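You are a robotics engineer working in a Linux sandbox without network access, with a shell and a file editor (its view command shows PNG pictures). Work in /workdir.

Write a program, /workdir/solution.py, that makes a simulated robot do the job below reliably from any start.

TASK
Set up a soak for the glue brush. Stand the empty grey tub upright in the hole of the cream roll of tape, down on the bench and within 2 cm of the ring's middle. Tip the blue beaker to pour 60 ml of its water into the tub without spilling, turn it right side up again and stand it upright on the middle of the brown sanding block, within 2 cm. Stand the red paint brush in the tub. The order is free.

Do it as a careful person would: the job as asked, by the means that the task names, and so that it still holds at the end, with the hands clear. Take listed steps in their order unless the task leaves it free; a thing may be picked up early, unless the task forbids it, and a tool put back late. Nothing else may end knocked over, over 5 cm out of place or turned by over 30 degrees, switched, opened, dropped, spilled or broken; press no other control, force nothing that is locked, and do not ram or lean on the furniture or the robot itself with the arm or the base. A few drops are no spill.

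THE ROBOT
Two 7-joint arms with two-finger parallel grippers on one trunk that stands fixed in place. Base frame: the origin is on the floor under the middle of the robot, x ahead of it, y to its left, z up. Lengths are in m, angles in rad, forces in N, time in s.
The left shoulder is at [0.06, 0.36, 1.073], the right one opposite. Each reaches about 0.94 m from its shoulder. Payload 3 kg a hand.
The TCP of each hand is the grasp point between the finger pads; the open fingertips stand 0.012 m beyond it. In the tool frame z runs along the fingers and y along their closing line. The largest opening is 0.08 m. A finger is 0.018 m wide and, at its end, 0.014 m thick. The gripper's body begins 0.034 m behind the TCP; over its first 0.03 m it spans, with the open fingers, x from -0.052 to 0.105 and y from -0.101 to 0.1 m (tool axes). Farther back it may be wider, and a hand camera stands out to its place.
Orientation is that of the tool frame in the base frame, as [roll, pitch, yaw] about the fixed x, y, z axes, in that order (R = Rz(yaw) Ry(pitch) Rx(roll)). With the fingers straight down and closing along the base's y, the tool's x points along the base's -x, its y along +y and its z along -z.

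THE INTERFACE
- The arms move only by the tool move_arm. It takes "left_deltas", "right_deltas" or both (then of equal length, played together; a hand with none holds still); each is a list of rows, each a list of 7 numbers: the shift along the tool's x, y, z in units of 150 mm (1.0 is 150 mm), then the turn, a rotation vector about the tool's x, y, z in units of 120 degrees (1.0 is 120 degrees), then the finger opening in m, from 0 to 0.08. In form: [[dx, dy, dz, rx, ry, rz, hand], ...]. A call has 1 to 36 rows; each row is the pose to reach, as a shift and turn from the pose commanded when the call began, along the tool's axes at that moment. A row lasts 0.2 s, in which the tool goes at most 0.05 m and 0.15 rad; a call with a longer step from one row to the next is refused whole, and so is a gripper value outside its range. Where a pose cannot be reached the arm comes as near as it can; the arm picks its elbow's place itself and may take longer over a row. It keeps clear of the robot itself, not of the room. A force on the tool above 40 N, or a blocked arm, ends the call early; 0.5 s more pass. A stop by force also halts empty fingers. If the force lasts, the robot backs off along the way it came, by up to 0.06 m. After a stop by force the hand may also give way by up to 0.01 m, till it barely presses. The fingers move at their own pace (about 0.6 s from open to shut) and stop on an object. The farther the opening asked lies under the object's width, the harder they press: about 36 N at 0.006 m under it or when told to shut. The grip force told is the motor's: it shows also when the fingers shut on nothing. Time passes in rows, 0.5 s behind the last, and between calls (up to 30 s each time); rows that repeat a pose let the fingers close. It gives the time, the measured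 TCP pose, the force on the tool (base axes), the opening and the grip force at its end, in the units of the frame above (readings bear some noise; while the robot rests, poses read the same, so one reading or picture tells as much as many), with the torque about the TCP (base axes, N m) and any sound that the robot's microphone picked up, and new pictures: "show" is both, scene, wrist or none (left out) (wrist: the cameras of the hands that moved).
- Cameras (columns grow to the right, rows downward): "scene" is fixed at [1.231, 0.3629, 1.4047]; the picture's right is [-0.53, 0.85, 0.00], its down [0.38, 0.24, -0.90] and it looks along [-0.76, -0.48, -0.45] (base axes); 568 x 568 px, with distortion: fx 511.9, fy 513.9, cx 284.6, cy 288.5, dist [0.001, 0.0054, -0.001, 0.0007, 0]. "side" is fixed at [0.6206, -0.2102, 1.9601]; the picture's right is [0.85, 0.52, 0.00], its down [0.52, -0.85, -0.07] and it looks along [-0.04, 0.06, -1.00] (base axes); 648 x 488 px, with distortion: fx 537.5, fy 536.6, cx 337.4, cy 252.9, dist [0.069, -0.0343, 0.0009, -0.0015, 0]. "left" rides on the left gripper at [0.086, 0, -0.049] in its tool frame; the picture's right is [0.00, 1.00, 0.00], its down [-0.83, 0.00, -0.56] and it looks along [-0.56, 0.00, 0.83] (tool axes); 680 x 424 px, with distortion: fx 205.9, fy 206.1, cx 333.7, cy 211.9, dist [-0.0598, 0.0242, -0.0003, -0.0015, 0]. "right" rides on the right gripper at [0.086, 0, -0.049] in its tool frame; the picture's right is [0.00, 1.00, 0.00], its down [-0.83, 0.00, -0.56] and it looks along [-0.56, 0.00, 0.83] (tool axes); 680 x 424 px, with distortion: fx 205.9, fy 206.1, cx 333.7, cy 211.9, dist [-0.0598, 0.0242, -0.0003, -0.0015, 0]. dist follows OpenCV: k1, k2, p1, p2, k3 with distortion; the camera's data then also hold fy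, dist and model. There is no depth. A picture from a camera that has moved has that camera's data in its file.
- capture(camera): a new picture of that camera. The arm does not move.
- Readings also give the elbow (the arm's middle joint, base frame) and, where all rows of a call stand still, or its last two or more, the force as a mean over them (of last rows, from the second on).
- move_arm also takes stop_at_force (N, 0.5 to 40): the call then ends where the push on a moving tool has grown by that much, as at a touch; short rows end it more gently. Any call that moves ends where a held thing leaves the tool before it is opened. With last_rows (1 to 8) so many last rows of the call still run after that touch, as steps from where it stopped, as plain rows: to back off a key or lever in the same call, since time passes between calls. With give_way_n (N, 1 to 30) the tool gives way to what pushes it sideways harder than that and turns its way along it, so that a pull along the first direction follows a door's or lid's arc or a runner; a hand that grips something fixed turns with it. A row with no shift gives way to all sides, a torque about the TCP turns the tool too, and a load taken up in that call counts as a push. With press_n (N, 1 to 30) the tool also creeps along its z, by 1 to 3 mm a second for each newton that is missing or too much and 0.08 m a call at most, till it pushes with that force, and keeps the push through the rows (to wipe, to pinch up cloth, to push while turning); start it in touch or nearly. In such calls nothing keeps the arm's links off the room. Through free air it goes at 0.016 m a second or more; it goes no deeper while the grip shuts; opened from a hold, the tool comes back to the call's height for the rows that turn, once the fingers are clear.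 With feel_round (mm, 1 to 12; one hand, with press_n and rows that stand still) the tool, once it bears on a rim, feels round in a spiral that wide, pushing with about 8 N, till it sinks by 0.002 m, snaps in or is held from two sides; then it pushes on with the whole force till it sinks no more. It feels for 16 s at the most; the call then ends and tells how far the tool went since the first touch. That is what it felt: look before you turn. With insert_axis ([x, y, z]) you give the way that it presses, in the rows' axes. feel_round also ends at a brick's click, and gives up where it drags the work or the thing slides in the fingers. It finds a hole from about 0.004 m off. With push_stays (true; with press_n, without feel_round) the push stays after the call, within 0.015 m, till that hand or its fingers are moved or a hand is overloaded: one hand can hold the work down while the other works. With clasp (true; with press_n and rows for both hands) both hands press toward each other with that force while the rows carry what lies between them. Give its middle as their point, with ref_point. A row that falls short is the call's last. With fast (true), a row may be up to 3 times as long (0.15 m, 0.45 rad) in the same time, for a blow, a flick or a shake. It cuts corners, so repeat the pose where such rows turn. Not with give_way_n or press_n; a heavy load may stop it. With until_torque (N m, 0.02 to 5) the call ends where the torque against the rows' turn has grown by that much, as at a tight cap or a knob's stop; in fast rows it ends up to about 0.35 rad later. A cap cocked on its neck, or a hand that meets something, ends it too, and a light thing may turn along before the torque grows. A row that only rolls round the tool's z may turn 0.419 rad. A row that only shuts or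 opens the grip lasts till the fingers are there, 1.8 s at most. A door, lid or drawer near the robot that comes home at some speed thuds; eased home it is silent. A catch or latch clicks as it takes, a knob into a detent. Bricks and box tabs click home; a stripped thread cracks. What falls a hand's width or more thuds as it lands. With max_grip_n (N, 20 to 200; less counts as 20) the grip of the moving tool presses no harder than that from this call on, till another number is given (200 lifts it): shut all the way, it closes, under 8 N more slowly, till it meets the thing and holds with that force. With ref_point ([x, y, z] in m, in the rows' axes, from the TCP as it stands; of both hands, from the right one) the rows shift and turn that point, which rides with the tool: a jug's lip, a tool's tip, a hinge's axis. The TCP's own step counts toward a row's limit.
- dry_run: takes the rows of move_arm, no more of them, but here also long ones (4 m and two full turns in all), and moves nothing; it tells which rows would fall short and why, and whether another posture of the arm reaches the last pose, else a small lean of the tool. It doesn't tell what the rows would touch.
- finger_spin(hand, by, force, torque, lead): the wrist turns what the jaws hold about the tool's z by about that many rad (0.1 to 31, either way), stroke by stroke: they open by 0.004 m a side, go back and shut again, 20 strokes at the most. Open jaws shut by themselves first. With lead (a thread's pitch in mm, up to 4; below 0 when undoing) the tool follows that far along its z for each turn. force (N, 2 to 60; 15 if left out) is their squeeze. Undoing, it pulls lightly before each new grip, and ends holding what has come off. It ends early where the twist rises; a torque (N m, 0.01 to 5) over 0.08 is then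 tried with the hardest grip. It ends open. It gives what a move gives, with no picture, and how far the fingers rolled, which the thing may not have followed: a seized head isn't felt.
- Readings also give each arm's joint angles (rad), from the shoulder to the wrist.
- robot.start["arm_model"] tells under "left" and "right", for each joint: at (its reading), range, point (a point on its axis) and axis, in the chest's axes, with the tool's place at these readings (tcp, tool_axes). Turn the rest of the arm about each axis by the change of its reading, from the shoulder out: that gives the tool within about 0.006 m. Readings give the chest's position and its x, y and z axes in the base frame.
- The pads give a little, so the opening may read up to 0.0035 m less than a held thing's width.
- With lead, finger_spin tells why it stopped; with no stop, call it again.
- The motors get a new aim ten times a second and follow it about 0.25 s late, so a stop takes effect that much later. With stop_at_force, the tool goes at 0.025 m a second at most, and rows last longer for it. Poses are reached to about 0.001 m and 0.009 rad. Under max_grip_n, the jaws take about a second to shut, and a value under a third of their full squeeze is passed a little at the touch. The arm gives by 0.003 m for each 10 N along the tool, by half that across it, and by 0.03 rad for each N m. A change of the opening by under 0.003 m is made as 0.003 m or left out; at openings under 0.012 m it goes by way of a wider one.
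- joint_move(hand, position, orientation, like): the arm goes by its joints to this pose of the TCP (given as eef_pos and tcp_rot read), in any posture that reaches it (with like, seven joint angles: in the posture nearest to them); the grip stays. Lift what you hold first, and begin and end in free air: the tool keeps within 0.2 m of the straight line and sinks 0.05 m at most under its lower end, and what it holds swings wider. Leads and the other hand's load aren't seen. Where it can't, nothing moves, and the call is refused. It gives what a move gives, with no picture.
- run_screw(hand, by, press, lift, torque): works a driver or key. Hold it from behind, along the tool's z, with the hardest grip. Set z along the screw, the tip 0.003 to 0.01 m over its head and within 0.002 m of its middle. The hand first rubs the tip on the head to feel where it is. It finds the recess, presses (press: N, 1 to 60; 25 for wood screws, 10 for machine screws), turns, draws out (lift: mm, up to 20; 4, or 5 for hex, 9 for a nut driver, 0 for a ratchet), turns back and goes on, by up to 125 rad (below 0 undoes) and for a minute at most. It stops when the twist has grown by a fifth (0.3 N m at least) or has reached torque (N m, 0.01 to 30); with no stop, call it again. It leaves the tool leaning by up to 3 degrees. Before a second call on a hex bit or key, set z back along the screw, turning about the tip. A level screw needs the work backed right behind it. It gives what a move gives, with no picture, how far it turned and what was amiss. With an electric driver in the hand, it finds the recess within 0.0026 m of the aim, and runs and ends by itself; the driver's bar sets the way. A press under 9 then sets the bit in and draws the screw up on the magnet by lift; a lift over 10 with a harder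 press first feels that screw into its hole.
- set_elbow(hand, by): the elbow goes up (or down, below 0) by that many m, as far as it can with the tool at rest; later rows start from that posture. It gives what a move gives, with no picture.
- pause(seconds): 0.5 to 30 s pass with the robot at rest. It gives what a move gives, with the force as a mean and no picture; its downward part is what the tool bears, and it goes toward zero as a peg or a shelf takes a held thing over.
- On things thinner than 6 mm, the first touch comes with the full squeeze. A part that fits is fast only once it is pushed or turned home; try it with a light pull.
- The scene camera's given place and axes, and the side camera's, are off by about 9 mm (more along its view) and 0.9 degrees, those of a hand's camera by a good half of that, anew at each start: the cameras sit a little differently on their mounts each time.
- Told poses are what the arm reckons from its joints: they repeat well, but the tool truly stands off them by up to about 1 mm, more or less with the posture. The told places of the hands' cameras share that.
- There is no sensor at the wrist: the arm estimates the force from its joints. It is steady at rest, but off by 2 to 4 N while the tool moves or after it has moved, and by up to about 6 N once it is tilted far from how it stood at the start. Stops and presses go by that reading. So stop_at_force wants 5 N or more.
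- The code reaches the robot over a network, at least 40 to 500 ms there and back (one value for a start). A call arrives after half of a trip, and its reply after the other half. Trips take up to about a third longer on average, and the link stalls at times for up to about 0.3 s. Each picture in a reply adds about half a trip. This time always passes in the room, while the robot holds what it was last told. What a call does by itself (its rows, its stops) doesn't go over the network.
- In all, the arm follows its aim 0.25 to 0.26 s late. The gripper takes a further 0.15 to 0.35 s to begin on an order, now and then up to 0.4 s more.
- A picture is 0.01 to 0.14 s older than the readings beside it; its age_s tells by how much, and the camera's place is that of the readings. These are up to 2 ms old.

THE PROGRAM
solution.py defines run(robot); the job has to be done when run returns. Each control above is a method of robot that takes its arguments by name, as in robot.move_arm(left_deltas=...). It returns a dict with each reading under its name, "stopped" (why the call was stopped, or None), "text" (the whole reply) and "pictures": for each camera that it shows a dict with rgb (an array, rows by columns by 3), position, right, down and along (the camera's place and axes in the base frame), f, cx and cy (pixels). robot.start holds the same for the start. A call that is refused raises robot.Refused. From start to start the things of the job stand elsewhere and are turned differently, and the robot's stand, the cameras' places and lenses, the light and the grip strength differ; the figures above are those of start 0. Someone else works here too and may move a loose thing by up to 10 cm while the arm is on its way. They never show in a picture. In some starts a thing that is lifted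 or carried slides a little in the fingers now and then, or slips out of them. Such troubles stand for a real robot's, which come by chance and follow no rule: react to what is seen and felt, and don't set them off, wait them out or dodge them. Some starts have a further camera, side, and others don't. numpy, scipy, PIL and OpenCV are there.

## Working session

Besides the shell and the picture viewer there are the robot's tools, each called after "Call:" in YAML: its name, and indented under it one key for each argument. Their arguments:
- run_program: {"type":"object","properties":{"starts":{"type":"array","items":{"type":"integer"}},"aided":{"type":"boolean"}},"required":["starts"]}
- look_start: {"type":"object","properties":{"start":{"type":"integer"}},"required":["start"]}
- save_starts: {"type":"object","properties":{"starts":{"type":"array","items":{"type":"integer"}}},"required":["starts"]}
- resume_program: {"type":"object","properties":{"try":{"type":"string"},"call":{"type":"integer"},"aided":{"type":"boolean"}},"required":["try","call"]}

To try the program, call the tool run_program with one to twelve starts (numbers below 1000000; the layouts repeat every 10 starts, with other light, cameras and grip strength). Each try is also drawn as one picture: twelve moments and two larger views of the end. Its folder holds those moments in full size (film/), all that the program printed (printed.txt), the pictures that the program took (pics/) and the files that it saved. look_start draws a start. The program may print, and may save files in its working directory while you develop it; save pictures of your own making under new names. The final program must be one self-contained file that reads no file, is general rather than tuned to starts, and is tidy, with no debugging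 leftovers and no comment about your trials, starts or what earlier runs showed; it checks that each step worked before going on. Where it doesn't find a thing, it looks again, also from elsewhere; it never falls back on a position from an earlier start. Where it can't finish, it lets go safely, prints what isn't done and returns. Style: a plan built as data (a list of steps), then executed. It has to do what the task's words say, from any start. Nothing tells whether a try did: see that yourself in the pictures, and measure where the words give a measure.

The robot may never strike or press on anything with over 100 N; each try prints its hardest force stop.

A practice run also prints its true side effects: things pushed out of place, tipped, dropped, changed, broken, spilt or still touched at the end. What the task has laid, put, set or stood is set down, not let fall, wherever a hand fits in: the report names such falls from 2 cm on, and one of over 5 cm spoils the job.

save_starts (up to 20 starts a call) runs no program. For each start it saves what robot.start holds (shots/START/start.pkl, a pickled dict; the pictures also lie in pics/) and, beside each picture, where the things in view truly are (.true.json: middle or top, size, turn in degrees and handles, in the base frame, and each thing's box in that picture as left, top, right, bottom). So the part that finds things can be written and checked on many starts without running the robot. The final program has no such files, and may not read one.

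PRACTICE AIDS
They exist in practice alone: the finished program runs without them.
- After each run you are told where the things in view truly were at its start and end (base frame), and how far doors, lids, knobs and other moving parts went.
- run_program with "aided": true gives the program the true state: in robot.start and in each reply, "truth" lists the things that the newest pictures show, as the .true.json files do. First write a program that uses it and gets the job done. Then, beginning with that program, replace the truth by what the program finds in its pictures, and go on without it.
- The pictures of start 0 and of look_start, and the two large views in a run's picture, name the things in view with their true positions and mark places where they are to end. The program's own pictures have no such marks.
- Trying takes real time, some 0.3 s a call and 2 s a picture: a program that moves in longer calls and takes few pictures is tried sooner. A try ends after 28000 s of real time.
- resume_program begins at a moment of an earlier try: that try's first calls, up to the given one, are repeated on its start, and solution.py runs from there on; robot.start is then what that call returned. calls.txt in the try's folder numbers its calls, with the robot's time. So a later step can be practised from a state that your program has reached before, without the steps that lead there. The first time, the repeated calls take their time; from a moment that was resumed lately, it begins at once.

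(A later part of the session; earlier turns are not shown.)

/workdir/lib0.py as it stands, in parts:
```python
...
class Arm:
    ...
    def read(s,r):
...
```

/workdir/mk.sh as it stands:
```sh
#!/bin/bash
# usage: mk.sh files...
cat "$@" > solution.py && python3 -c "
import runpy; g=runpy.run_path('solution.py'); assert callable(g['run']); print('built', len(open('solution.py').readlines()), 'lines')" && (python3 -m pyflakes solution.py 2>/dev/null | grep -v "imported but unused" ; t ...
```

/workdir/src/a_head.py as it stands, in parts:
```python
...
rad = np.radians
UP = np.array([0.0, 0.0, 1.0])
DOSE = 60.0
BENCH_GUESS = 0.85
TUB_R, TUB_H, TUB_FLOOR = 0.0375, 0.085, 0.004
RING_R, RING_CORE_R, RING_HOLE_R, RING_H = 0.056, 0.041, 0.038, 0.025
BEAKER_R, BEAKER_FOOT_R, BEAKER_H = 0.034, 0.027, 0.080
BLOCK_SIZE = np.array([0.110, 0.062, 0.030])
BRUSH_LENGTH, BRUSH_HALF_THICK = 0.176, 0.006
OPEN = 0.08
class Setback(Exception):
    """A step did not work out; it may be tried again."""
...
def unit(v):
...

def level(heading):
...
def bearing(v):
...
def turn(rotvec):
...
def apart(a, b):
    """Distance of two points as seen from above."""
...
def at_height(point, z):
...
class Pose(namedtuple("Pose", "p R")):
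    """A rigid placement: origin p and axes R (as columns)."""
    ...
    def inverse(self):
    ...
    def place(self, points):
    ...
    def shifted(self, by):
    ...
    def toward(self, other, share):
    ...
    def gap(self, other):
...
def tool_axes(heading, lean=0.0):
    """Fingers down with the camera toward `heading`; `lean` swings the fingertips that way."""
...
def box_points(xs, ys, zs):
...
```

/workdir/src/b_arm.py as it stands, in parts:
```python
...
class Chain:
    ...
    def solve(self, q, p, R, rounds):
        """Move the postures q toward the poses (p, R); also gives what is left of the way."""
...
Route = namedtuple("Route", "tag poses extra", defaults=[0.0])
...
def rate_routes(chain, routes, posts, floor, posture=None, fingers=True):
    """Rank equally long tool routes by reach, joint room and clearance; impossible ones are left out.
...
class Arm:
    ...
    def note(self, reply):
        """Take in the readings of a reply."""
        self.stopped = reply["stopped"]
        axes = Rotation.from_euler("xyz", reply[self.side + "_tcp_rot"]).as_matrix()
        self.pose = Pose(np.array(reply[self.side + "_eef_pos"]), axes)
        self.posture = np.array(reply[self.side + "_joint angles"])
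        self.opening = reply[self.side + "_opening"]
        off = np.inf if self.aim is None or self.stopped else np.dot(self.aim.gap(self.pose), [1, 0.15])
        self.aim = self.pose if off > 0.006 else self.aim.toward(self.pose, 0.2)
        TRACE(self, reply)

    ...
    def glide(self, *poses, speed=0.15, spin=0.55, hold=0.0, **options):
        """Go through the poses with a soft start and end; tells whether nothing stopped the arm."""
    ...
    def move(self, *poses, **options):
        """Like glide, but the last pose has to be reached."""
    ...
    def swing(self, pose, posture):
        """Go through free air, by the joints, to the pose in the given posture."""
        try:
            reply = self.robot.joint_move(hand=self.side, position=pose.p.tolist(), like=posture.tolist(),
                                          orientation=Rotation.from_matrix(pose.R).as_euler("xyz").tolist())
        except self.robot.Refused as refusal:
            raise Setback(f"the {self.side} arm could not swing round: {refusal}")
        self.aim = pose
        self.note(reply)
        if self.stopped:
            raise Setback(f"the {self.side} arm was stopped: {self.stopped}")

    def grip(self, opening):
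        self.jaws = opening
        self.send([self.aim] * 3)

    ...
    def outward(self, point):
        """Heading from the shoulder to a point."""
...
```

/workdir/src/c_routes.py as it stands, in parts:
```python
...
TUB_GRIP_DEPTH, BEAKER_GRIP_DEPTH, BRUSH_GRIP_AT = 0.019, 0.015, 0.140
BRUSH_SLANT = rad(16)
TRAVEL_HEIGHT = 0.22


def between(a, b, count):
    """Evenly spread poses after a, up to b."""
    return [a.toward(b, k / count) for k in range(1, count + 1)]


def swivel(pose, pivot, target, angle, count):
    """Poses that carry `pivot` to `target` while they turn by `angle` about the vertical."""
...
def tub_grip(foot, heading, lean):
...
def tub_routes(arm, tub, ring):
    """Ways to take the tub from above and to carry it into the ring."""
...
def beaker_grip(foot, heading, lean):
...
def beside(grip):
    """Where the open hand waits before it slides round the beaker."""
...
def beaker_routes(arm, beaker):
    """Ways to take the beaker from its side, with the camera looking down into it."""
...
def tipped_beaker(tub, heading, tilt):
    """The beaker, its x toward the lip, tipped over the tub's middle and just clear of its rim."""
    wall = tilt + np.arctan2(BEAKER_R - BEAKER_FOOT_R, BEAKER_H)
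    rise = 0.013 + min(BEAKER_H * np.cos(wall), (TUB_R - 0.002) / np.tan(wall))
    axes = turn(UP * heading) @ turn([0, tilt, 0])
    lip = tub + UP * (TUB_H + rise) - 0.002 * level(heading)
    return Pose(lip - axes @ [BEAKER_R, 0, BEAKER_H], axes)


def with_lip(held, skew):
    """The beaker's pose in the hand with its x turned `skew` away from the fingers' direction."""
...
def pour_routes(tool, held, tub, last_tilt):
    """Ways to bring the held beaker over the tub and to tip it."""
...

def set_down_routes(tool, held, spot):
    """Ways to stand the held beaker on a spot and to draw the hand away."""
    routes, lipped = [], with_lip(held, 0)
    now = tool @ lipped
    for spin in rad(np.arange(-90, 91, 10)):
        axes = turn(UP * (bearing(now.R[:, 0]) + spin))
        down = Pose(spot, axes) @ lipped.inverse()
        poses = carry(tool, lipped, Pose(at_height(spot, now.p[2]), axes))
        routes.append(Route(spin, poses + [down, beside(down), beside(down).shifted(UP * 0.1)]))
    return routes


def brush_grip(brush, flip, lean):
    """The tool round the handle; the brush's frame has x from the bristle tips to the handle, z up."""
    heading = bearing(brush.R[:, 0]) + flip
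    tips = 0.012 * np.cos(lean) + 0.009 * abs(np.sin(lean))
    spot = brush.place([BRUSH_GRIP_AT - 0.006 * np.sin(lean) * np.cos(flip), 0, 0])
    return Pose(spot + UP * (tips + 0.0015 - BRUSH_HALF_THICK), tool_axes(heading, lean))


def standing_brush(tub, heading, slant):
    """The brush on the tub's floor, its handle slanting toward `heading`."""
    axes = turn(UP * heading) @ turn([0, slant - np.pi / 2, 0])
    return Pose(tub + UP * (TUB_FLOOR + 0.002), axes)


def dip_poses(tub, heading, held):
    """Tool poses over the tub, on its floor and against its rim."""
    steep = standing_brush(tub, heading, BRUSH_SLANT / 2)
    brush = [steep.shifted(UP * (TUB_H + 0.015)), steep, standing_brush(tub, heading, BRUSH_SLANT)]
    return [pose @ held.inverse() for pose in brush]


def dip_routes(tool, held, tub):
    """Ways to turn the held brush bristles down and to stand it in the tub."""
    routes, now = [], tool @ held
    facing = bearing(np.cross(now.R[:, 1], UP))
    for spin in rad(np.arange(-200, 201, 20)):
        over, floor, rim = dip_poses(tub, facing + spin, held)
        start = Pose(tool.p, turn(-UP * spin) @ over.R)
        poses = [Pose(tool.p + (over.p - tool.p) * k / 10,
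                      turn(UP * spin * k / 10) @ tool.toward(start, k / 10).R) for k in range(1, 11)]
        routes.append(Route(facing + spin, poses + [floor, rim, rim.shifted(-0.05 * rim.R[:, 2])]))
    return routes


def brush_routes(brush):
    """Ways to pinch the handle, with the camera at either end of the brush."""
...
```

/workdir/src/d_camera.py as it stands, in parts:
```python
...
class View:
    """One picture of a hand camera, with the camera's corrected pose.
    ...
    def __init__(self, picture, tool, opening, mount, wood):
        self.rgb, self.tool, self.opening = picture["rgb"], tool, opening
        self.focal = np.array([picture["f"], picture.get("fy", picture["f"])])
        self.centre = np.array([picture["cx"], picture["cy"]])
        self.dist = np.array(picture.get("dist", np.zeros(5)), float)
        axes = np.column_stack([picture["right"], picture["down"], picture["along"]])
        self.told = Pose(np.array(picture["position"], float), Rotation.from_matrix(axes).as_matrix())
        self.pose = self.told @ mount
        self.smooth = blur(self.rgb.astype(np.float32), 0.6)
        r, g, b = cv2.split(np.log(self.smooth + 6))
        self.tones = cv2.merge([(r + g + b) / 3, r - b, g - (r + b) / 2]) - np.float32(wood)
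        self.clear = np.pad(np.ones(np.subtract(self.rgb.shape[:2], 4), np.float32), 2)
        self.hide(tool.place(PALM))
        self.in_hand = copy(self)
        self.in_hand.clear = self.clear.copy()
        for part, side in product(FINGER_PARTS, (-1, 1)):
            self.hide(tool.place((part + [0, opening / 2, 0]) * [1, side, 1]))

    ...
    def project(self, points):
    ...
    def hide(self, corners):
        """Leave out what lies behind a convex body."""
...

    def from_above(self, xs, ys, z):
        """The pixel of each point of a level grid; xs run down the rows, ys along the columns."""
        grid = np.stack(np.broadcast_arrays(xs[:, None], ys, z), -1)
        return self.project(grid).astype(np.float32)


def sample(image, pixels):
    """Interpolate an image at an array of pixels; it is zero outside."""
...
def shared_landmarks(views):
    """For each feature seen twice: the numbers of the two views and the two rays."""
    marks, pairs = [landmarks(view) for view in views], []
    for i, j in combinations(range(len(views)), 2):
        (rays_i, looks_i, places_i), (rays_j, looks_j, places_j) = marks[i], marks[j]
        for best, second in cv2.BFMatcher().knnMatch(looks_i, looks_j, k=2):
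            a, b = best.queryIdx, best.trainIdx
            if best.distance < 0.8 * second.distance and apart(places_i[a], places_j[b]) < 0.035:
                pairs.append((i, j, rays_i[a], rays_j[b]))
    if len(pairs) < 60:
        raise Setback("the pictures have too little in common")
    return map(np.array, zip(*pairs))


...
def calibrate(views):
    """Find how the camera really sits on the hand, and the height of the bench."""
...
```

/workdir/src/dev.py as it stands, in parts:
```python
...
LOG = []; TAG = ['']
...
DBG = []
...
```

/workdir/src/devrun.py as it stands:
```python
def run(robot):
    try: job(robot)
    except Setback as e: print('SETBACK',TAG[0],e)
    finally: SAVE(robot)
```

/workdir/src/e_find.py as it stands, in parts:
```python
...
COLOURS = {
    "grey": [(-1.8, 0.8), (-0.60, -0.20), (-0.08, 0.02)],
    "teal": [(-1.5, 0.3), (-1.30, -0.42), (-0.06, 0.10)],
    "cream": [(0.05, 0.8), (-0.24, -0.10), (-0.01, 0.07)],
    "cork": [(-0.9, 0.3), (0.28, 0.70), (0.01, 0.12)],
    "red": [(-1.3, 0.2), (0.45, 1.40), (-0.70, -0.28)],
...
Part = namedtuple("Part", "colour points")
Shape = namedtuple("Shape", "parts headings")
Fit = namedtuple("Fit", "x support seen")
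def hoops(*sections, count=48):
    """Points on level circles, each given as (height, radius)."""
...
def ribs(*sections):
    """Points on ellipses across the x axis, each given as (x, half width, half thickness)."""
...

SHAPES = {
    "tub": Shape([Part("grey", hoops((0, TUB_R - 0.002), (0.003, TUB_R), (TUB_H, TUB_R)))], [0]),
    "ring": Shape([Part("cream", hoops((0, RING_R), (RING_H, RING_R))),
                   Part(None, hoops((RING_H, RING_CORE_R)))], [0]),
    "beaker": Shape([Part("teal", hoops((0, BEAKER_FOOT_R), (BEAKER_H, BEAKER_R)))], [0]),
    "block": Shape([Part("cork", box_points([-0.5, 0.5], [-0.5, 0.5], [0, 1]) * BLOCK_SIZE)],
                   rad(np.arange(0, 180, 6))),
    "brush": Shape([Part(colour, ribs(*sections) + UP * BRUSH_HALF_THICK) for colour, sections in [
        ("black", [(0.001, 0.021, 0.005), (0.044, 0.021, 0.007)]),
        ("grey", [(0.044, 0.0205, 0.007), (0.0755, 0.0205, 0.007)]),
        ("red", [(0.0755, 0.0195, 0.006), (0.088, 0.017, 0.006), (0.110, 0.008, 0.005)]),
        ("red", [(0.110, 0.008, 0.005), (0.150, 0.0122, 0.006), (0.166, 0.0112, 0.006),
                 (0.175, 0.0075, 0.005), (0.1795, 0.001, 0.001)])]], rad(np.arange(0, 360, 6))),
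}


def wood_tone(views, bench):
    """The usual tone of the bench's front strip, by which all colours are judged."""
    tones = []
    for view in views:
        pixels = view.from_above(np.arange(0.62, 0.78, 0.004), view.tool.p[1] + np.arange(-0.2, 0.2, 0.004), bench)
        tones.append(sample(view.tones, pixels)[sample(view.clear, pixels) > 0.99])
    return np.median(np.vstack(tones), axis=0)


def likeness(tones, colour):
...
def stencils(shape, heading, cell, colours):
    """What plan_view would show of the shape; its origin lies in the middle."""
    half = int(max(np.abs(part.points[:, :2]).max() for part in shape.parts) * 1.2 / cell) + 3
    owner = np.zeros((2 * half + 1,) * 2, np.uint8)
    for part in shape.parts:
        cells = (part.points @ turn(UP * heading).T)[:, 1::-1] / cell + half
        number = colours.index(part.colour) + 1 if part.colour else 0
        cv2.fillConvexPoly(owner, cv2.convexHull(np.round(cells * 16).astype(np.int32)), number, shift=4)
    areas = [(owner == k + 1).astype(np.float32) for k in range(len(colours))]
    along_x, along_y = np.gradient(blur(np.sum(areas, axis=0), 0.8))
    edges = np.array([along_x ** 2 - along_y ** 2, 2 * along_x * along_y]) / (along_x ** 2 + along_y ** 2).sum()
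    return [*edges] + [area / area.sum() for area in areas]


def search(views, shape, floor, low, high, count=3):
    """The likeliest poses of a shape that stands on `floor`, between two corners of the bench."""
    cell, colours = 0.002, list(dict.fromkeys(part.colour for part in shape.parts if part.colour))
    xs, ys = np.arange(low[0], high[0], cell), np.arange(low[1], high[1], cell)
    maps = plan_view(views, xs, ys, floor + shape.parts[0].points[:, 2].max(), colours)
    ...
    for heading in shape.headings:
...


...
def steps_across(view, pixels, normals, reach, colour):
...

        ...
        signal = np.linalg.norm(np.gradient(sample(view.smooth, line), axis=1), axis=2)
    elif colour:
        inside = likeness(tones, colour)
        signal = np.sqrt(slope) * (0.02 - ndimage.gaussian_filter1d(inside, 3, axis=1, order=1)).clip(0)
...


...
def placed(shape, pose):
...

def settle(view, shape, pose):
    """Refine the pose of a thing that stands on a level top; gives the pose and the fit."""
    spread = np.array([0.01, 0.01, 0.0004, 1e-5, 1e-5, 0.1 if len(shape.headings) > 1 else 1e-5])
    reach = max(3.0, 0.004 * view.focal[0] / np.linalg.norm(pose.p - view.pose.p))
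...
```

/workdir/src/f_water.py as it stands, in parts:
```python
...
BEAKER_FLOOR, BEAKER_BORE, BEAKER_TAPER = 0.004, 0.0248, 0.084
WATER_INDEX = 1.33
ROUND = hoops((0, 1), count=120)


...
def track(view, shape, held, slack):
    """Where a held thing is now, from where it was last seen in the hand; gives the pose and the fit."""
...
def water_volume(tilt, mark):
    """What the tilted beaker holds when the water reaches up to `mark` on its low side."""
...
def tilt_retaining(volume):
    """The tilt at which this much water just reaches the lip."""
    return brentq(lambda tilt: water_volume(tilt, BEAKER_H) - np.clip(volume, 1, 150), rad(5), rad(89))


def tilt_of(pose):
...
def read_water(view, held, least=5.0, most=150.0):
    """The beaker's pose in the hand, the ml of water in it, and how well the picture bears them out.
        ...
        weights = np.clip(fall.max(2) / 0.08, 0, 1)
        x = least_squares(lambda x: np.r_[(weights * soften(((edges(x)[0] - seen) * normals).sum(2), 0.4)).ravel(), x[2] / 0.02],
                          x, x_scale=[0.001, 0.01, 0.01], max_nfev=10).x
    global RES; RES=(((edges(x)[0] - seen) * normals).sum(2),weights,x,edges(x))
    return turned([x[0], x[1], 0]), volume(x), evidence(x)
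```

```bash
cd /workdir && python3 - <<'E'
import re
def sub(f,a,b,n=1):
    s=open(f).read(); assert s.count(a)>=1,(f,a); open(f,'w').write(s.replace(a,b) if n==0 else s.replace(a,b,n))
H='src/a_head.py'
sub(H,"TUB_R, TUB_H, TUB_FLOOR = 0.0375, 0.085, 0.004\nRING_R, RING_CORE_R, RING_HOLE_R, RING_H = 0.056, 0.041, 0.038, 0.025","TUB_R, TUB_H, TUB_FLOOR = 0.038, 0.085, 0.004\nRING_R, RING_CORE_R, RING_H = 0.056, 0.041, 0.025")
sub(H,"BRUSH_LENGTH, BRUSH_HALF_THICK = 0.176, 0.006","BRUSH_HALF_THICK = 0.006")
B='src/b_arm.py'
sub(B,'''        self.opening = reply[self.side + "_opening"]\n''','''        self.opening, self.squeeze = reply[self.side + "_opening"], reply[self.side + "_gripper_force"]\n''')
sub(B,'''        try:
            reply = self.robot.joint_move(hand=self.side, position=pose.p.tolist(), like=posture.tolist(),
                                          orientation=Rotation.from_matrix(pose.R).as_euler("xyz").tolist())
        except self.robot.Refused as refusal:
            raise Setback(f"the {self.side} arm could not swing round: {refusal}")
''','''        reply = self.robot.joint_move(hand=self.side, position=pose.p.tolist(), like=posture.tolist(),
                                      orientation=Rotation.from_matrix(pose.R).as_euler("xyz").tolist())
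''')
sub(B,'''    def grip(self, opening):''','''    def travel(self, pose):
        """Swing to a pose with the fingers down, in the arm's usual posture."""
        self.swing(pose, self.chain.solve(self.chain.home[None], pose.p[None], pose.R[None], 20)[0][0])

    def grip(self, opening):''')
D='src/d_camera.py'
sub(D,'''    def from_above(self''','''    def without(self, bodies):
        view = copy(self)
        view.clear = self.clear.copy()
        for corners in bodies:
            view.hide(corners)
        return view

    def from_above(self''')
sub(D,'''        self.in_hand = copy(self)
        self.in_hand.clear = self.clear.copy()
''','''        self.in_hand = self.without([])
''')
F='src/e_find.py'
sub(F,'''Shape = namedtuple("Shape", "parts headings")''','''Shape = namedtuple("Shape", "parts headings least_score")''')
s=open(F).read(); i=s.index('SHAPES = {'); j=s.index('def wood_tone')
s=s[:i]+'''SHAPES = {
    "tub": Shape([Part("grey", hoops((0, TUB_R - 0.002), (0.003, TUB_R), (TUB_H, TUB_R))),
                  Part(None, hoops((TUB_H, TUB_R - 0.002)))], [0], 0.5),
    "ring": Shape([Part("cream", hoops((0, RING_R), (RING_H, RING_R))),
                   Part("hole", hoops((RING_H, RING_CORE_R)))], [0], 0.3),
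    "beaker": Shape([Part("teal", hoops((0, BEAKER_FOOT_R), (BEAKER_H, BEAKER_R)))], [0], 0.4),
    "block": Shape([Part("cork", box_points([-0.5, 0.5], [-0.5, 0.5], [0, 1]) * BLOCK_SIZE)],
                   rad(np.arange(0, 180, 6)), 0.25),
    "brush": Shape([Part(colour, ribs(*sections) + UP * BRUSH_HALF_THICK) for colour, sections in [
        ("black", [(0.001, 0.021, 0.005), (0.044, 0.021, 0.007)]),
        ("grey", [(0.044, 0.0205, 0.007), (0.0755, 0.0205, 0.007)]),
        ("red", [(0.0755, 0.0195, 0.006), (0.088, 0.017, 0.006), (0.110, 0.008, 0.005)]),
        ("red", [(0.110, 0.008, 0.005), (0.150, 0.0122, 0.006), (0.166, 0.0112, 0.006),
                 (0.175, 0.0075, 0.005), (0.1795, 0.001, 0.001)])]], rad(np.arange(0, 360, 6)), 0.25),
}


'''+s[j:]
open(F,'w').write(s)
sub(F,'''    for part in shape.parts:
        cells = (part.points @ turn(UP * heading).T)[:, 1::-1] / cell + half
        number = colours.index(part.colour) + 1 if part.colour else 0
''','''    for part in (part for part in shape.parts if part.colour):
        cells = (part.points @ turn(UP * heading).T)[:, 1::-1] / cell + half
        number = colours.index(part.colour) + 1 if part.colour in colours else 0
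''')
sub(F,"for part in shape.parts if part.colour))\n    xs","for part in shape.parts if part.colour in COLOURS))\n    xs")
sub(F,"    elif colour:\n","    elif colour in COLOURS:\n")
sub(F,'''

def settle(view''','''

def leaning_brush(view, tub):
    """How red the picture is, at best, along the handle of a brush that leans on the tub's rim."""
    handles = [tub + UP * TUB_H + level(heading) * radius
               + (level(heading + skew) * np.sin(slant) + UP * np.cos(slant)) * np.linspace(-0.01, 0.07, 12)[:, None]
               for heading, radius, skew, slant in product(rad(np.arange(0, 360, 10)), (0.02, 0.028),
                                                           rad([-25, 0, 25]), rad(np.arange(10, 41, 10)))]
    pixels = view.project(np.array(handles))
    return (likeness(sample(view.tones, pixels), "red") * sample(view.clear, pixels)).mean(1).max()


def settle(view''')
C='src/c_routes.py'
sub(C,"BRUSH_SLANT = rad(16)\nTRAVEL_HEIGHT = 0.22\n","BRUSH_SLANT = rad(16)\n")
sub(C,'''def between(a, b, count):
    """Evenly spread poses after a, up to b."""
    return [a.toward(b, k / count) for k in range(1, count + 1)]


''','''def backed_off(pose):
    return pose.shifted(-0.04 * pose.R[:, 2])


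''')
sub(C,"    rise = 0.013 + min(","    rise = 0.013 + 0.012 * np.cos(tilt) ** 2 + min(")
s=open(C).read(); i=s.index('def set_down_routes'); j=s.index('def brush_grip')
s=s[:i]+'''def set_down_routes(tool, held, spot):
    """Ways to carry the beaker to where it does not hide a spot, to stand it there and to draw away."""
    routes, lipped = [], with_lip(held, 0)
    now = tool @ lipped
    for spin, aside in product(rad(np.arange(-90, 91, 15)), rad([-60, -30, 0, 30, 60])):
        heading = bearing(now.R[:, 0]) + spin
        over = Pose(at_height(spot, now.p[2]), turn(UP * heading))
        back = -0.115 * level(heading + aside)
        down = Pose(spot, over.R) @ lipped.inverse()
        poses = carry(tool, lipped, over.shifted(back))
        poses += [over @ lipped.inverse(), down, backed_off(down), backed_off(down).shifted(UP * 0.1)]
        routes.append(Route(heading, poses, 8 * max(0, back[0]) + 3 * max(0, back[1] * np.sign(spot[1]))))
    return routes


'''+s[j:]
open(C,'w').write(s)
sub(C,"UP * (tips + 0.0015 - BRUSH_HALF_THICK)","UP * (tips + 0.0015)")
sub(C,"    return Pose(tub + UP * (TUB_FLOOR + 0.002), axes)","    return Pose(tub + UP * (TUB_FLOOR + 0.002) - axes[:, 2] * BRUSH_HALF_THICK, axes)")
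sub(C,"steep.shifted(UP * (TUB_H + 0.015))","steep.shifted(UP * (TUB_H + 0.02))")
sub(C,"rim.shifted(-0.05 * rim.R[:, 2])","backed_off(rim)")
W='src/f_water.py'
sub(W,"WATER_INDEX = 1.33\n","WATER_INDEX = 1.33\nBRIMMING_MARK = BEAKER_H + 0.005  # water bulges a little before it runs over the lip\n")
sub(W,'''"""The tilt at which this much water just reaches the lip."""
    return brentq(lambda tilt: water_volume(tilt, BEAKER_H) - np.clip(volume, 1, 150), rad(5), rad(89))''','''"""The tilt at which this much water stays in the beaker."""
    return brentq(lambda tilt: water_volume(tilt, BRIMMING_MARK) - np.clip(volume, 1, 150), rad(5), rad(89))''')
sub(W,"    return turned([x[0], x[1], 0]), volume(x), evidence(x)","    return turned(x), volume(x), evidence(x)")
sub(W,".ravel(), x[2] / 0.02],",".ravel(),\n                                          turned(x).R[1, 2] / 0.03],")
E
cat > src/g_job.py <<'E'
# ---------------------------------------------------------------- the job

# For the left hand, mirrored for the right: x, y, height over the bench, heading and lean in degrees.
VIEWPOINTS = [(0.62, 0.28, 0.28, 0, 0), (0.64, 0.42, 0.20, -50, 0), (0.70, 0.28, 0.19, 0, 30),
              (0.62, 0.10, 0.20, 50, 0), (0.66, 0.05, 0.25, 0, 10)]
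PARKING = (0.50, 0.45, 0.30, 0, 0)
WORK_AREA = (0.42, -0.75), (1.0, 0.65)
POSTS = {"tub": (TUB_R, TUB_H), "ring": (RING_R, RING_H), "beaker": (BEAKER_R, BEAKER_H), "block": (0.06, 0.03)}
PERCHES = {"tub": [0, RING_H], "beaker": [0, BLOCK_SIZE[2]]}
GRIP_WIDTHS = {"tub": (0.068, 0.079), "beaker": (0.056, 0.070), "brush": (0.012, 0.030)}
TURN_SLACK = {"tub": 0.1, "beaker": 0.001, "brush": 0.15}
BRUSH_JAWS = 0.045
GENTLY = dict(speed=0.08, spin=0.35)


class Hand(Arm):
    """An arm with its camera."""

    mount, wood = Pose(np.zeros(3), np.eye(3)), np.zeros(3)

    def snap(self):
        return self.robot.capture(camera=self.side)["pictures"][self.side], self.pose, self.opening

    def look(self):
        return View(*self.snap(), self.mount, self.wood)

    def viewpoint(self, x, y, height, heading, lean):
        side = np.sign(self.shoulder[1])
        return Pose(np.array([x, side * y, BENCH_GUESS + height]), tool_axes(np.pi + side * rad(heading), rad(lean)))

    def sweep(self, shift):
        """Look over this side of the bench and calibrate the camera; gives the views and the bench's height."""
        shots = []
        for number, viewpoint in enumerate(VIEWPOINTS):
            (self.move if number else self.travel)(self.viewpoint(*viewpoint).shifted(shift))
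            shots.append(self.snap())
        views = [View(*shot, Hand.mount, Hand.wood) for shot in shots]
        self.mount, bench = calibrate(views)
        self.wood = wood_tone(views, bench)
        return [View(*shot, self.mount, self.wood) for shot in shots], bench

    def withdraw(self, height):
        """Draw the fingers back and rise to a height, where they are lower."""
        if self.pose.p[2] < height - 0.03:
            back = backed_off(self.aim)
            self.glide(back, speed=0.05)
            self.glide(back.shifted(UP * max(0, height - back.p[2])))


class Job:
    """What is known of the bench, and the robot's skills. Only one hand works at a time."""

    def __init__(self, robot):
        self.hands = [Hand(robot, "left"), Hand(robot, "right")]
        self.hand = self.hands[1]
        self.bench, self.sweeps = BENCH_GUESS, 0
        self.at = {}
        self.load = self.held = self.origin = self.trail = None
        self.water = self.keep = self.pouring = None

    # ---- getting about

    def park(self):
        self.hand.withdraw(self.bench + 0.24)
        self.hand.travel(self.hand.viewpoint(*PARKING))

    def use(self, hand):
        """Get a hand ready for a swing through free air, with the other out of its way."""
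        if hand is not self.hand:
            self.park()
        self.hand = hand
        hand.withdraw(self.bench + 0.2)

    def rate(self, hand, routes, ignored, **options):
        posts = [(*self.at[name].p[:2], radius, self.at[name].p[2] + height)
                 for name, (radius, height) in POSTS.items() if name != ignored]
        return rate_routes(hand.chain, routes, posts, self.bench, **options)

    def start_route(self, name, routes, sequel=None, **options):
        """Swing the better placed hand to the start of the best way to take a thing, minding what follows."""
        ranked = []
        for hand in self.hands:
            choices = self.rate(hand, routes(hand), name, **options)
            for choice in list({choice.tag: choice for choice in reversed(choices)}.values()):
                ranked.append((choice.cost, hand, choice))
        ranked = sorted(ranked, key=lambda entry: entry[0])[:6]
        if sequel:
            onward = [self.rate(hand, sequel(choice), name, posture=choice.posture) for _, hand, choice in ranked]
            ranked = [(cost + ways[0].cost, hand, choice) for (cost, hand, choice), ways in zip(ranked, onward) if ways]
        if not ranked:
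            raise Setback(f"there is no way to reach the {name}")
        _, hand, choice = min(ranked, key=lambda entry: entry[0])
        self.use(hand)
        hand.swing(choice.poses[0], choice.posture)
        return choice.tag

    def best_way(self, routes):
        """The best of some ways to go on with the held thing."""
        ways = self.rate(self.hand, routes, self.load, posture=self.hand.posture)
        if not ways:
            raise Setback(f"there is no way to go on with the {self.load}")
        return ways[0]

    # ---- seeing

    def sweep(self):
        """Search the whole bench, each time from slightly different places; gives likely poses of each thing."""
        views, heights = [], []
        shift = 0.02 * min(self.sweeps, 1) * level(2.4 * self.sweeps)
        self.sweeps += 1
        for hand in self.hands:
            self.use(hand)
            seen, height = hand.sweep(shift)
            views, heights = views + seen, heights + [height]
        self.bench = np.mean(heights)
        return {name: search(views, shape, self.bench, *WORK_AREA) for name, shape in SHAPES.items()}

    def survey(self):
        self.at = {name: found[0][1] for name, found in self.sweep().items() if found[0][0] > 0.15}

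    def all_found(self):
        return len(self.at) == len(SHAPES)

    def spot(self, view, name, guess=None):
        """Find a thing in a picture, at or near where it was; tells whether it is seen."""
        shape, guess = SHAPES[name], guess or self.at[name]
        view = view.without(part.points[::3] for other in {"tub", "beaker", self.load} - {name, None}
                            for part in placed(SHAPES[other], self.at[other]))
        pose, result = settle(view, shape, guess)
        DBG.append(f"   spot {name} again {np.round(pose.p, 4)} support {result.support:.2f} seen {result.seen:.2f} moved {1000 * apart(pose.p, guess.p):.1f}")
        if result.support < 0.62 or result.seen < 0.3 or apart(pose.p, guess.p) > 0.008:
            found = [(score, *settle(view, shape, pose)) for perch in PERCHES.get(name, [0]) for score, pose in
                     search([view], shape, self.bench + perch, guess.p - 0.14, guess.p + 0.14, 1)]
            score, pose, result = max(found, key=lambda entry: entry[0] * entry[2].support)
            DBG.append(f"   spot {name} search {np.round(pose.p, 4)} score {score:.2f} support {result.support:.2f} seen {result.seen:.2f}")
            if result.support < 0.45 or result.seen < 0.3 or score < shape.least_score * result.seen ** 3:
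                return False
        rest = min(PERCHES.get(name, [0]), key=lambda perch: abs(self.bench + perch - pose.p[2]))
        self.at[name] = Pose(at_height(pose.p, self.bench + rest), turn(UP * bearing(pose.R[:, 0])))
        return True

    def look_down_on(self, spot, height=0.2, turned=0.0):
        hand = min(self.hands, key=lambda hand: apart(hand.shoulder, spot))
        heading, reach = hand.outward(spot), np.clip(apart(hand.shoulder, spot), 0.45, 0.72)
        self.use(hand)
        hand.travel(Pose(at_height(hand.shoulder + reach * level(heading), self.bench + height),
                         tool_axes(heading + np.pi + turned)))
        return hand.look()

    def find(self, name):
        """Look for a thing from above; failing that, from another side and then all over the bench."""
        if any(self.spot(self.look_down_on(self.at[name].p, *view), name) for view in [(0.2, 0), (0.27, 0.7)]):
            return
        if not any(self.spot(self.look_down_on(guess.p), name, guess) for _, guess in self.sweep()[name]):
            raise Setback(f"the {name} is nowhere to be seen")

    def follow(self, view, name):
        """See that a thing is still where the hand is going, and correct its place."""
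        before = self.at[name]
        if not self.spot(view, name):
            raise Setback(f"the {name} is no longer where it was")
        if before.gap(self.at[name])[0] > 0.015 or (name == "brush" and before.gap(self.at[name])[1] > 0.2):
            raise Setback(f"the {name} has been moved")

    # ---- holding

    def take(self, name, grip, stations):
        """Close in on a thing, looking at it from each station, and grip it."""
        hand = self.hand
        self.follow(hand.look(), name)
        for station in stations:
            hand.move(station(grip(self.at[name])))
            self.follow(hand.look(), name)
        hand.jaws = BRUSH_JAWS if name == "brush" else OPEN
        goal = grip(self.at[name])
        hand.move(stations[-1](goal), hold=0.2)
        if not hand.glide(goal, stop_at_force=8) and hand.pose.gap(goal)[0] > 0.003:
            raise Setback(f"the fingers met something on their way to the {name}")
        hand.grip(0.0)
        held = hand.pose.inverse() @ self.at[name]
        self.load, self.held = name, Pose(held.p * [1, 0, 1], held.R)
        self.origin, self.trail = self.at[name], []
        self.watch()

    def holds(self):
        if not self.load:
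            return False
        narrowest, widest = GRIP_WIDTHS[self.load]
        return narrowest < self.hand.opening < widest and self.hand.squeeze > 5

    def watch(self):
        """See how the held thing lies in the fingers by now; gives the view."""
        view = self.hand.look()
        held, result = track(view, SHAPES[self.load], self.held, TURN_SLACK[self.load])
        DBG.append(f"   watch {self.load} {np.round(held.p * 1000, 1)} turn {np.degrees(self.held.gap(held)[1]):.1f} support {result.support:.2f}")
        if not self.holds() or result.support < 0.3:
            raise Setback(f"the {self.load} is not in the fingers")
        self.held = held
        self.at[self.load] = self.hand.pose @ held
        return view

    def carry(self, *poses, **options):
        self.hand.move(*poses, **options)
        self.trail += poses

    def tool_for(self, goal):
        return goal @ self.held.inverse()

    def lower(self, goal, force):
        """Lower the held thing till it is borne; gives its height over the goal."""
        down = self.tool_for(goal)
        self.hand.glide(down.shifted(UP * 0.035), **GENTLY)
        if self.hand.glide(down.shifted(UP * 0.008), stop_at_force=force):
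            self.hand.glide(down.shifted(-UP * 0.003), speed=0.012, stop_at_force=force)
        self.at[self.load] = self.hand.pose @ self.held
        return self.at[self.load].p[2] - goal.p[2]

    def release(self, opening=OPEN):
        self.load = None
        self.hand.grip(opening)
        self.hand.withdraw(self.bench + 0.2)

    def let_go(self):
        """Put back what is still held, and draw the open hand clear."""
        if self.holds():
            self.hand.glide(*reversed([self.hand.aim, *self.trail][1 if self.trail else 0:]), **GENTLY)
            self.lower(self.origin, 8)
        elif self.load:
            self.at[self.load] = Pose(at_height(self.hand.pose.p, self.bench), self.origin.R)
        self.release()

    # ---- the tub

    def take_tub(self):
        self.find("ring")
        self.find("tub")
        way = self.start_route("tub", lambda hand: tub_routes(hand, self.at["tub"].p, self.at["ring"].p))
        self.take("tub", lambda tub: tub_grip(tub.p, *way),
                  [lambda grip: grip.shifted(UP * 0.075), lambda grip: grip.shifted(UP * 0.042)])

    def seat_tub(self):
        start, ring = self.origin.p, self.at["ring"].p
        path = np.linspace(start, ring, 20)
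        height = 0.02 + max(self.at[name].p[2] + top for name, (radius, top) in POSTS.items() if name != "tub"
                            and min(apart(self.at[name].p, point) for point in path) < radius + TUB_R + 0.02)

        def over(spot, z):
            return Pose(at_height(spot, z), self.origin.R)

        self.carry(self.tool_for(over(start, height)), speed=0.05)
        self.watch()
        self.carry(self.tool_for(over(ring, height)), speed=0.1)
        for nudge in (0, 0.0025, -0.0025):
            self.follow(self.watch(), "ring")
            self.hand.move(self.tool_for(over(self.at["ring"].p, self.bench + RING_H + 0.007)), stop_at_force=10)
            self.follow(self.watch(), "ring")
            spot = self.at["ring"].p + nudge * unit(self.hand.pose.R[:, 0] * [1, 1, 0])
            if self.lower(over(spot, self.bench), 20) < 0.005:
                self.at["tub"] = over(spot, self.bench)
                return self.release()
            self.hand.move(self.hand.aim.shifted(UP * 0.015), speed=0.04)
        raise Setback("the tub does not go into the ring")

    def tub_is_seated(self):
        self.find("tub")
        self.find("ring")
        tub, ring = self.at["tub"].p, self.at["ring"].p
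        return apart(tub, ring) < 0.008 and tub[2] < self.bench + 0.01

    # ---- the beaker

    def take_beaker(self):
        if self.load == "beaker":
            return
        self.find("beaker")

        def pours(choice):
            held = choice.poses[2].inverse() @ self.at["beaker"]
            return pour_routes(choice.poses[0], held, self.at["tub"].p, rad(76))

        way = self.start_route("beaker", lambda hand: beaker_routes(hand, self.at["beaker"].p), pours)
        self.take("beaker", lambda beaker: beaker_grip(beaker.p, *way), [lambda grip: beside(grip).shifted(UP * 0.03), beside])
        rim = self.held.place(UP * BEAKER_H)
        self.carry(self.tool_for(Pose(at_height(self.origin.p, self.bench + TUB_H + 0.025), self.origin.R)),
                   speed=0.04, hold=0.6)
        self.gauge()
        if (self.held.place(UP * BEAKER_H) - rim) @ self.held.R[:, 2] < -0.008:
            raise Setback("the beaker has slid down in the fingers")

    def gauge(self, least=5.0, most=150.0):
        """Read the water in the held beaker and how the beaker leans; gives the ml, or None if unclear."""
        view = self.watch()
        held, volume, evidence = read_water(view, self.held, least, most)
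        if held.gap(self.held)[1] > rad(4):
            held = track(view, SHAPES["beaker"], held, TURN_SLACK["beaker"])[0]
            held, volume, evidence = read_water(view, held, least, most)
        DBG.append(f"   gauge V {volume:.1f} tilt {np.degrees(tilt_of(self.hand.pose @ held)):.1f} turn {np.degrees(self.held.gap(held)[1]):.1f} evidence {np.round(evidence, 2)}")
        if evidence.min() < 0.25:
            return None
        self.held = held
        self.at["beaker"] = self.hand.pose @ held
        return volume

    def tip(self, tilt, spin, hold=0.0):
        """Bring the beaker to a tilt, its lip staying over the tub."""
        heading, skew = self.pouring
        lipped = with_lip(self.held, skew)
        now = tilt_of(self.hand.aim @ lipped)
        tilts = np.linspace(now, tilt, 2 + int(abs(tilt - now) / rad(5)))[1:]
        self.hand.move(*[tipped_beaker(self.at["tub"].p, heading, t) @ lipped.inverse() for t in tilts],
                       speed=0.08, spin=spin, hold=hold)

    def gauge_upright(self):
        for wait in (1, 8, 8):
            self.hand.rest(wait)
            volume = self.gauge()
            if volume:
                return volume
        raise Setback("the water's level is not to be seen")

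    def pour(self):
        way = self.best_way(pour_routes(self.hand.aim, self.held, self.at["tub"].p, rad(76)))
        self.pouring = way.tag
        self.carry(*way.poses[:6], **GENTLY)
        if self.keep is None:
            self.water = self.gauge_upright()
        else:
            self.gauge(self.water - 8, self.water + 8)
        try:
            self.tip(min(rad(50), tilt_retaining(self.water) - rad(8)), 0.3, hold=0.4)
            before = self.held
            self.follow(self.watch(), "tub")
            self.gauge(self.water - 10, self.water + 10)
            if before.gap(self.held)[1] < rad(5):
                self.held = Pose(self.held.place(UP * BEAKER_H) - before.R[:, 2] * BEAKER_H, before.R)
            self.keep = self.water - DOSE if self.keep is None else self.keep
            tilt = tilt_retaining(self.keep + 6)
            for _ in range(6):
                self.tip(tilt, 0.1, hold=2.0)
                expected = water_volume(tilt, BRIMMING_MARK)
                volume = self.gauge(most=self.water + 3) if expected < 56 else None
                if volume is None:
                    self.tip(0, 0.3, hold=8)
                    self.water = self.gauge_upright()
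                else:
                    self.water, tilt = volume, tilt_of(self.at["beaker"])
                if self.water < self.keep + 1.5:
                    break
                tilt += min(rad(6), tilt_retaining(self.keep) - tilt_retaining(self.water))
        finally:
            if self.holds():
                self.tip(0, 0.3)

    def dose_is_poured(self):
        if self.keep is None or self.water > self.keep + 3:
            return False
        print(f"Poured {DOSE + self.keep - self.water:.1f} ml.")
        return True

    def stand_beaker(self):
        self.hand.rest(4)
        self.gauge(self.water - 8, self.water + 8)
        for _ in range(3):
            before = self.at["block"].p
            way = self.best_way(set_down_routes(self.hand.aim, self.held, before + UP * BLOCK_SIZE[2]))
            self.carry(*way.poses[:6], **GENTLY)
            if not self.spot(self.watch(), "block"):
                self.find_later = "block"
                raise Setback("the block is no longer where it was")
            if apart(before, self.at["block"].p) < 0.015:
                break
        goal = Pose(self.at["block"].p + UP * BLOCK_SIZE[2], turn(UP * way.tag))
        self.carry(way.poses[6].shifted(self.at["block"].p - before), **GENTLY)
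        self.hand.move(goal.shifted(UP * 0.025) @ with_lip(self.held, 0).inverse(), hold=0.6, **GENTLY)
        self.gauge(self.water - 8, self.water + 8)
        goal = Pose(goal.p, goal.R @ with_lip(self.held, 0).R.T @ self.held.R)
        if self.lower(goal, 6) > 0.008:
            raise Setback("the beaker met something above the block")
        self.at["beaker"] = goal
        self.release()

    def beaker_is_on_block(self):
        self.find("beaker")
        self.find("block")
        beaker, block = self.at["beaker"].p, self.at["block"].p
        return apart(beaker, block) < 0.012 and beaker[2] > self.bench + 0.02

    # ---- the brush

    def take_brush(self):
        self.find("tub")
        self.find("brush")

        def dips(choice):
            return dip_routes(choice.poses[0], choice.poses[2].inverse() @ self.at["brush"], self.at["tub"].p)

        way = self.start_route("brush", lambda hand: brush_routes(self.at["brush"]), dips, fingers=False)
        self.take("brush", lambda brush: brush_grip(brush, *way),
                  [lambda grip: grip.shifted(UP * 0.09), lambda grip: grip.shifted(UP * 0.03)])

    def stand_brush(self):
        self.carry(self.hand.aim.shifted(UP * 0.2), speed=0.1)
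        self.watch()
        way = self.best_way(dip_routes(self.hand.aim, self.held, self.at["tub"].p))
        self.carry(*way.poses[:10])
        self.watch()
        over, floor, rim = dip_poses(self.at["tub"].p, way.tag, self.held)
        self.carry(over)
        if self.hand.glide(floor.shifted(UP * 0.01), stop_at_force=8):
            self.hand.glide(floor, rim, speed=0.02, stop_at_force=6)
        if self.hand.pose.p[2] > floor.p[2] + 0.02:
            raise Setback("the brush met something above the tub's floor")
        self.release(BRUSH_JAWS)
        self.hand.withdraw(self.bench + 0.28)
        self.hand.jaws = OPEN

    def brush_is_standing(self):
        for turned in (0, 0.8):
            view = self.look_down_on(self.at["tub"].p, 0.28, turned)
            self.spot(view, "tub")
            DBG.append(f"   leaning {leaning_brush(view, self.at['tub'].p):.2f}")
            if leaning_brush(view, self.at["tub"].p) > 0.5:
                return True
        return False


# ---------------------------------------------------------------- the plan

Step = namedtuple("Step", "name actions check")
ATTEMPTS = 5
PLAN = [
    Step("find the things on the bench", [Job.survey], Job.all_found),
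    Step("stand the tub in the ring", [Job.take_tub, Job.seat_tub], Job.tub_is_seated),
    Step("pour 60 ml into the tub", [Job.take_beaker, Job.pour], Job.dose_is_poured),
    Step("stand the beaker on the block", [Job.take_beaker, Job.stand_beaker], Job.beaker_is_on_block),
    Step("stand the brush in the tub", [Job.take_brush, Job.stand_brush], Job.brush_is_standing),
]


def carry_out(job, step, setbacks):
    """Do a step till its check holds; tells whether it did."""
    for attempt in range(ATTEMPTS):
        try:
            TAG[0] = step.name.split()[2]
            if attempt and step.check(job):
                return True
            for action in step.actions:
                TAG[0] = action.__name__
                action(job)
            TAG[0] = step.check.__name__
            if step.check(job):
                return True
            raise Setback("the check failed")
        except setbacks as setback:
            print(f"Setback in '{step.name}': {setback}")
            DBG.append(f"SETBACK {setback}")
            TAG[0] = "let_go"
            job.let_go()
    return False


def job(robot):
    job = Job(robot)
    undone = list(PLAN)
    while undone and carry_out(job, undone[0], (Setback, robot.Refused)):
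        undone.pop(0)
    job.park()
    print("Not done: " + "; ".join(step.name for step in undone) if undone else "All done.")
E
cat >> src/dev.py <<'E'
def PIC(hand, r):
    LOG.append(dict(side=hand.side, tag=TAG[0], r={k: v for k, v in r.items() if k != 'text'}, pose=tuple(hand.pose), aim=tuple(hand.aim), mount=tuple(hand.mount), wood=hand.wood, opening=hand.opening))
    LOG[-1]['r']['pictures'] = {k: dict(p) for k, p in r['pictures'].items()}
    DBG.append(f"{len(LOG)} {TAG[0]} picture")
    return r
E
sed -i 's/return self.robot.capture(camera=self.side)\["pictures"\]/return PIC(self, self.robot.capture(camera=self.side))["pictures"]/' src/g_job.py
cat > b.sh <<'E'
./mk.sh src/a_head.py src/b_arm.py src/c_routes.py src/d_camera.py src/e_find.py src/f_water.py src/g_job.py src/dev.py src/devrun.py
E
chmod +x b.sh; ./b.sh
```

```text
built 1417 lines
```

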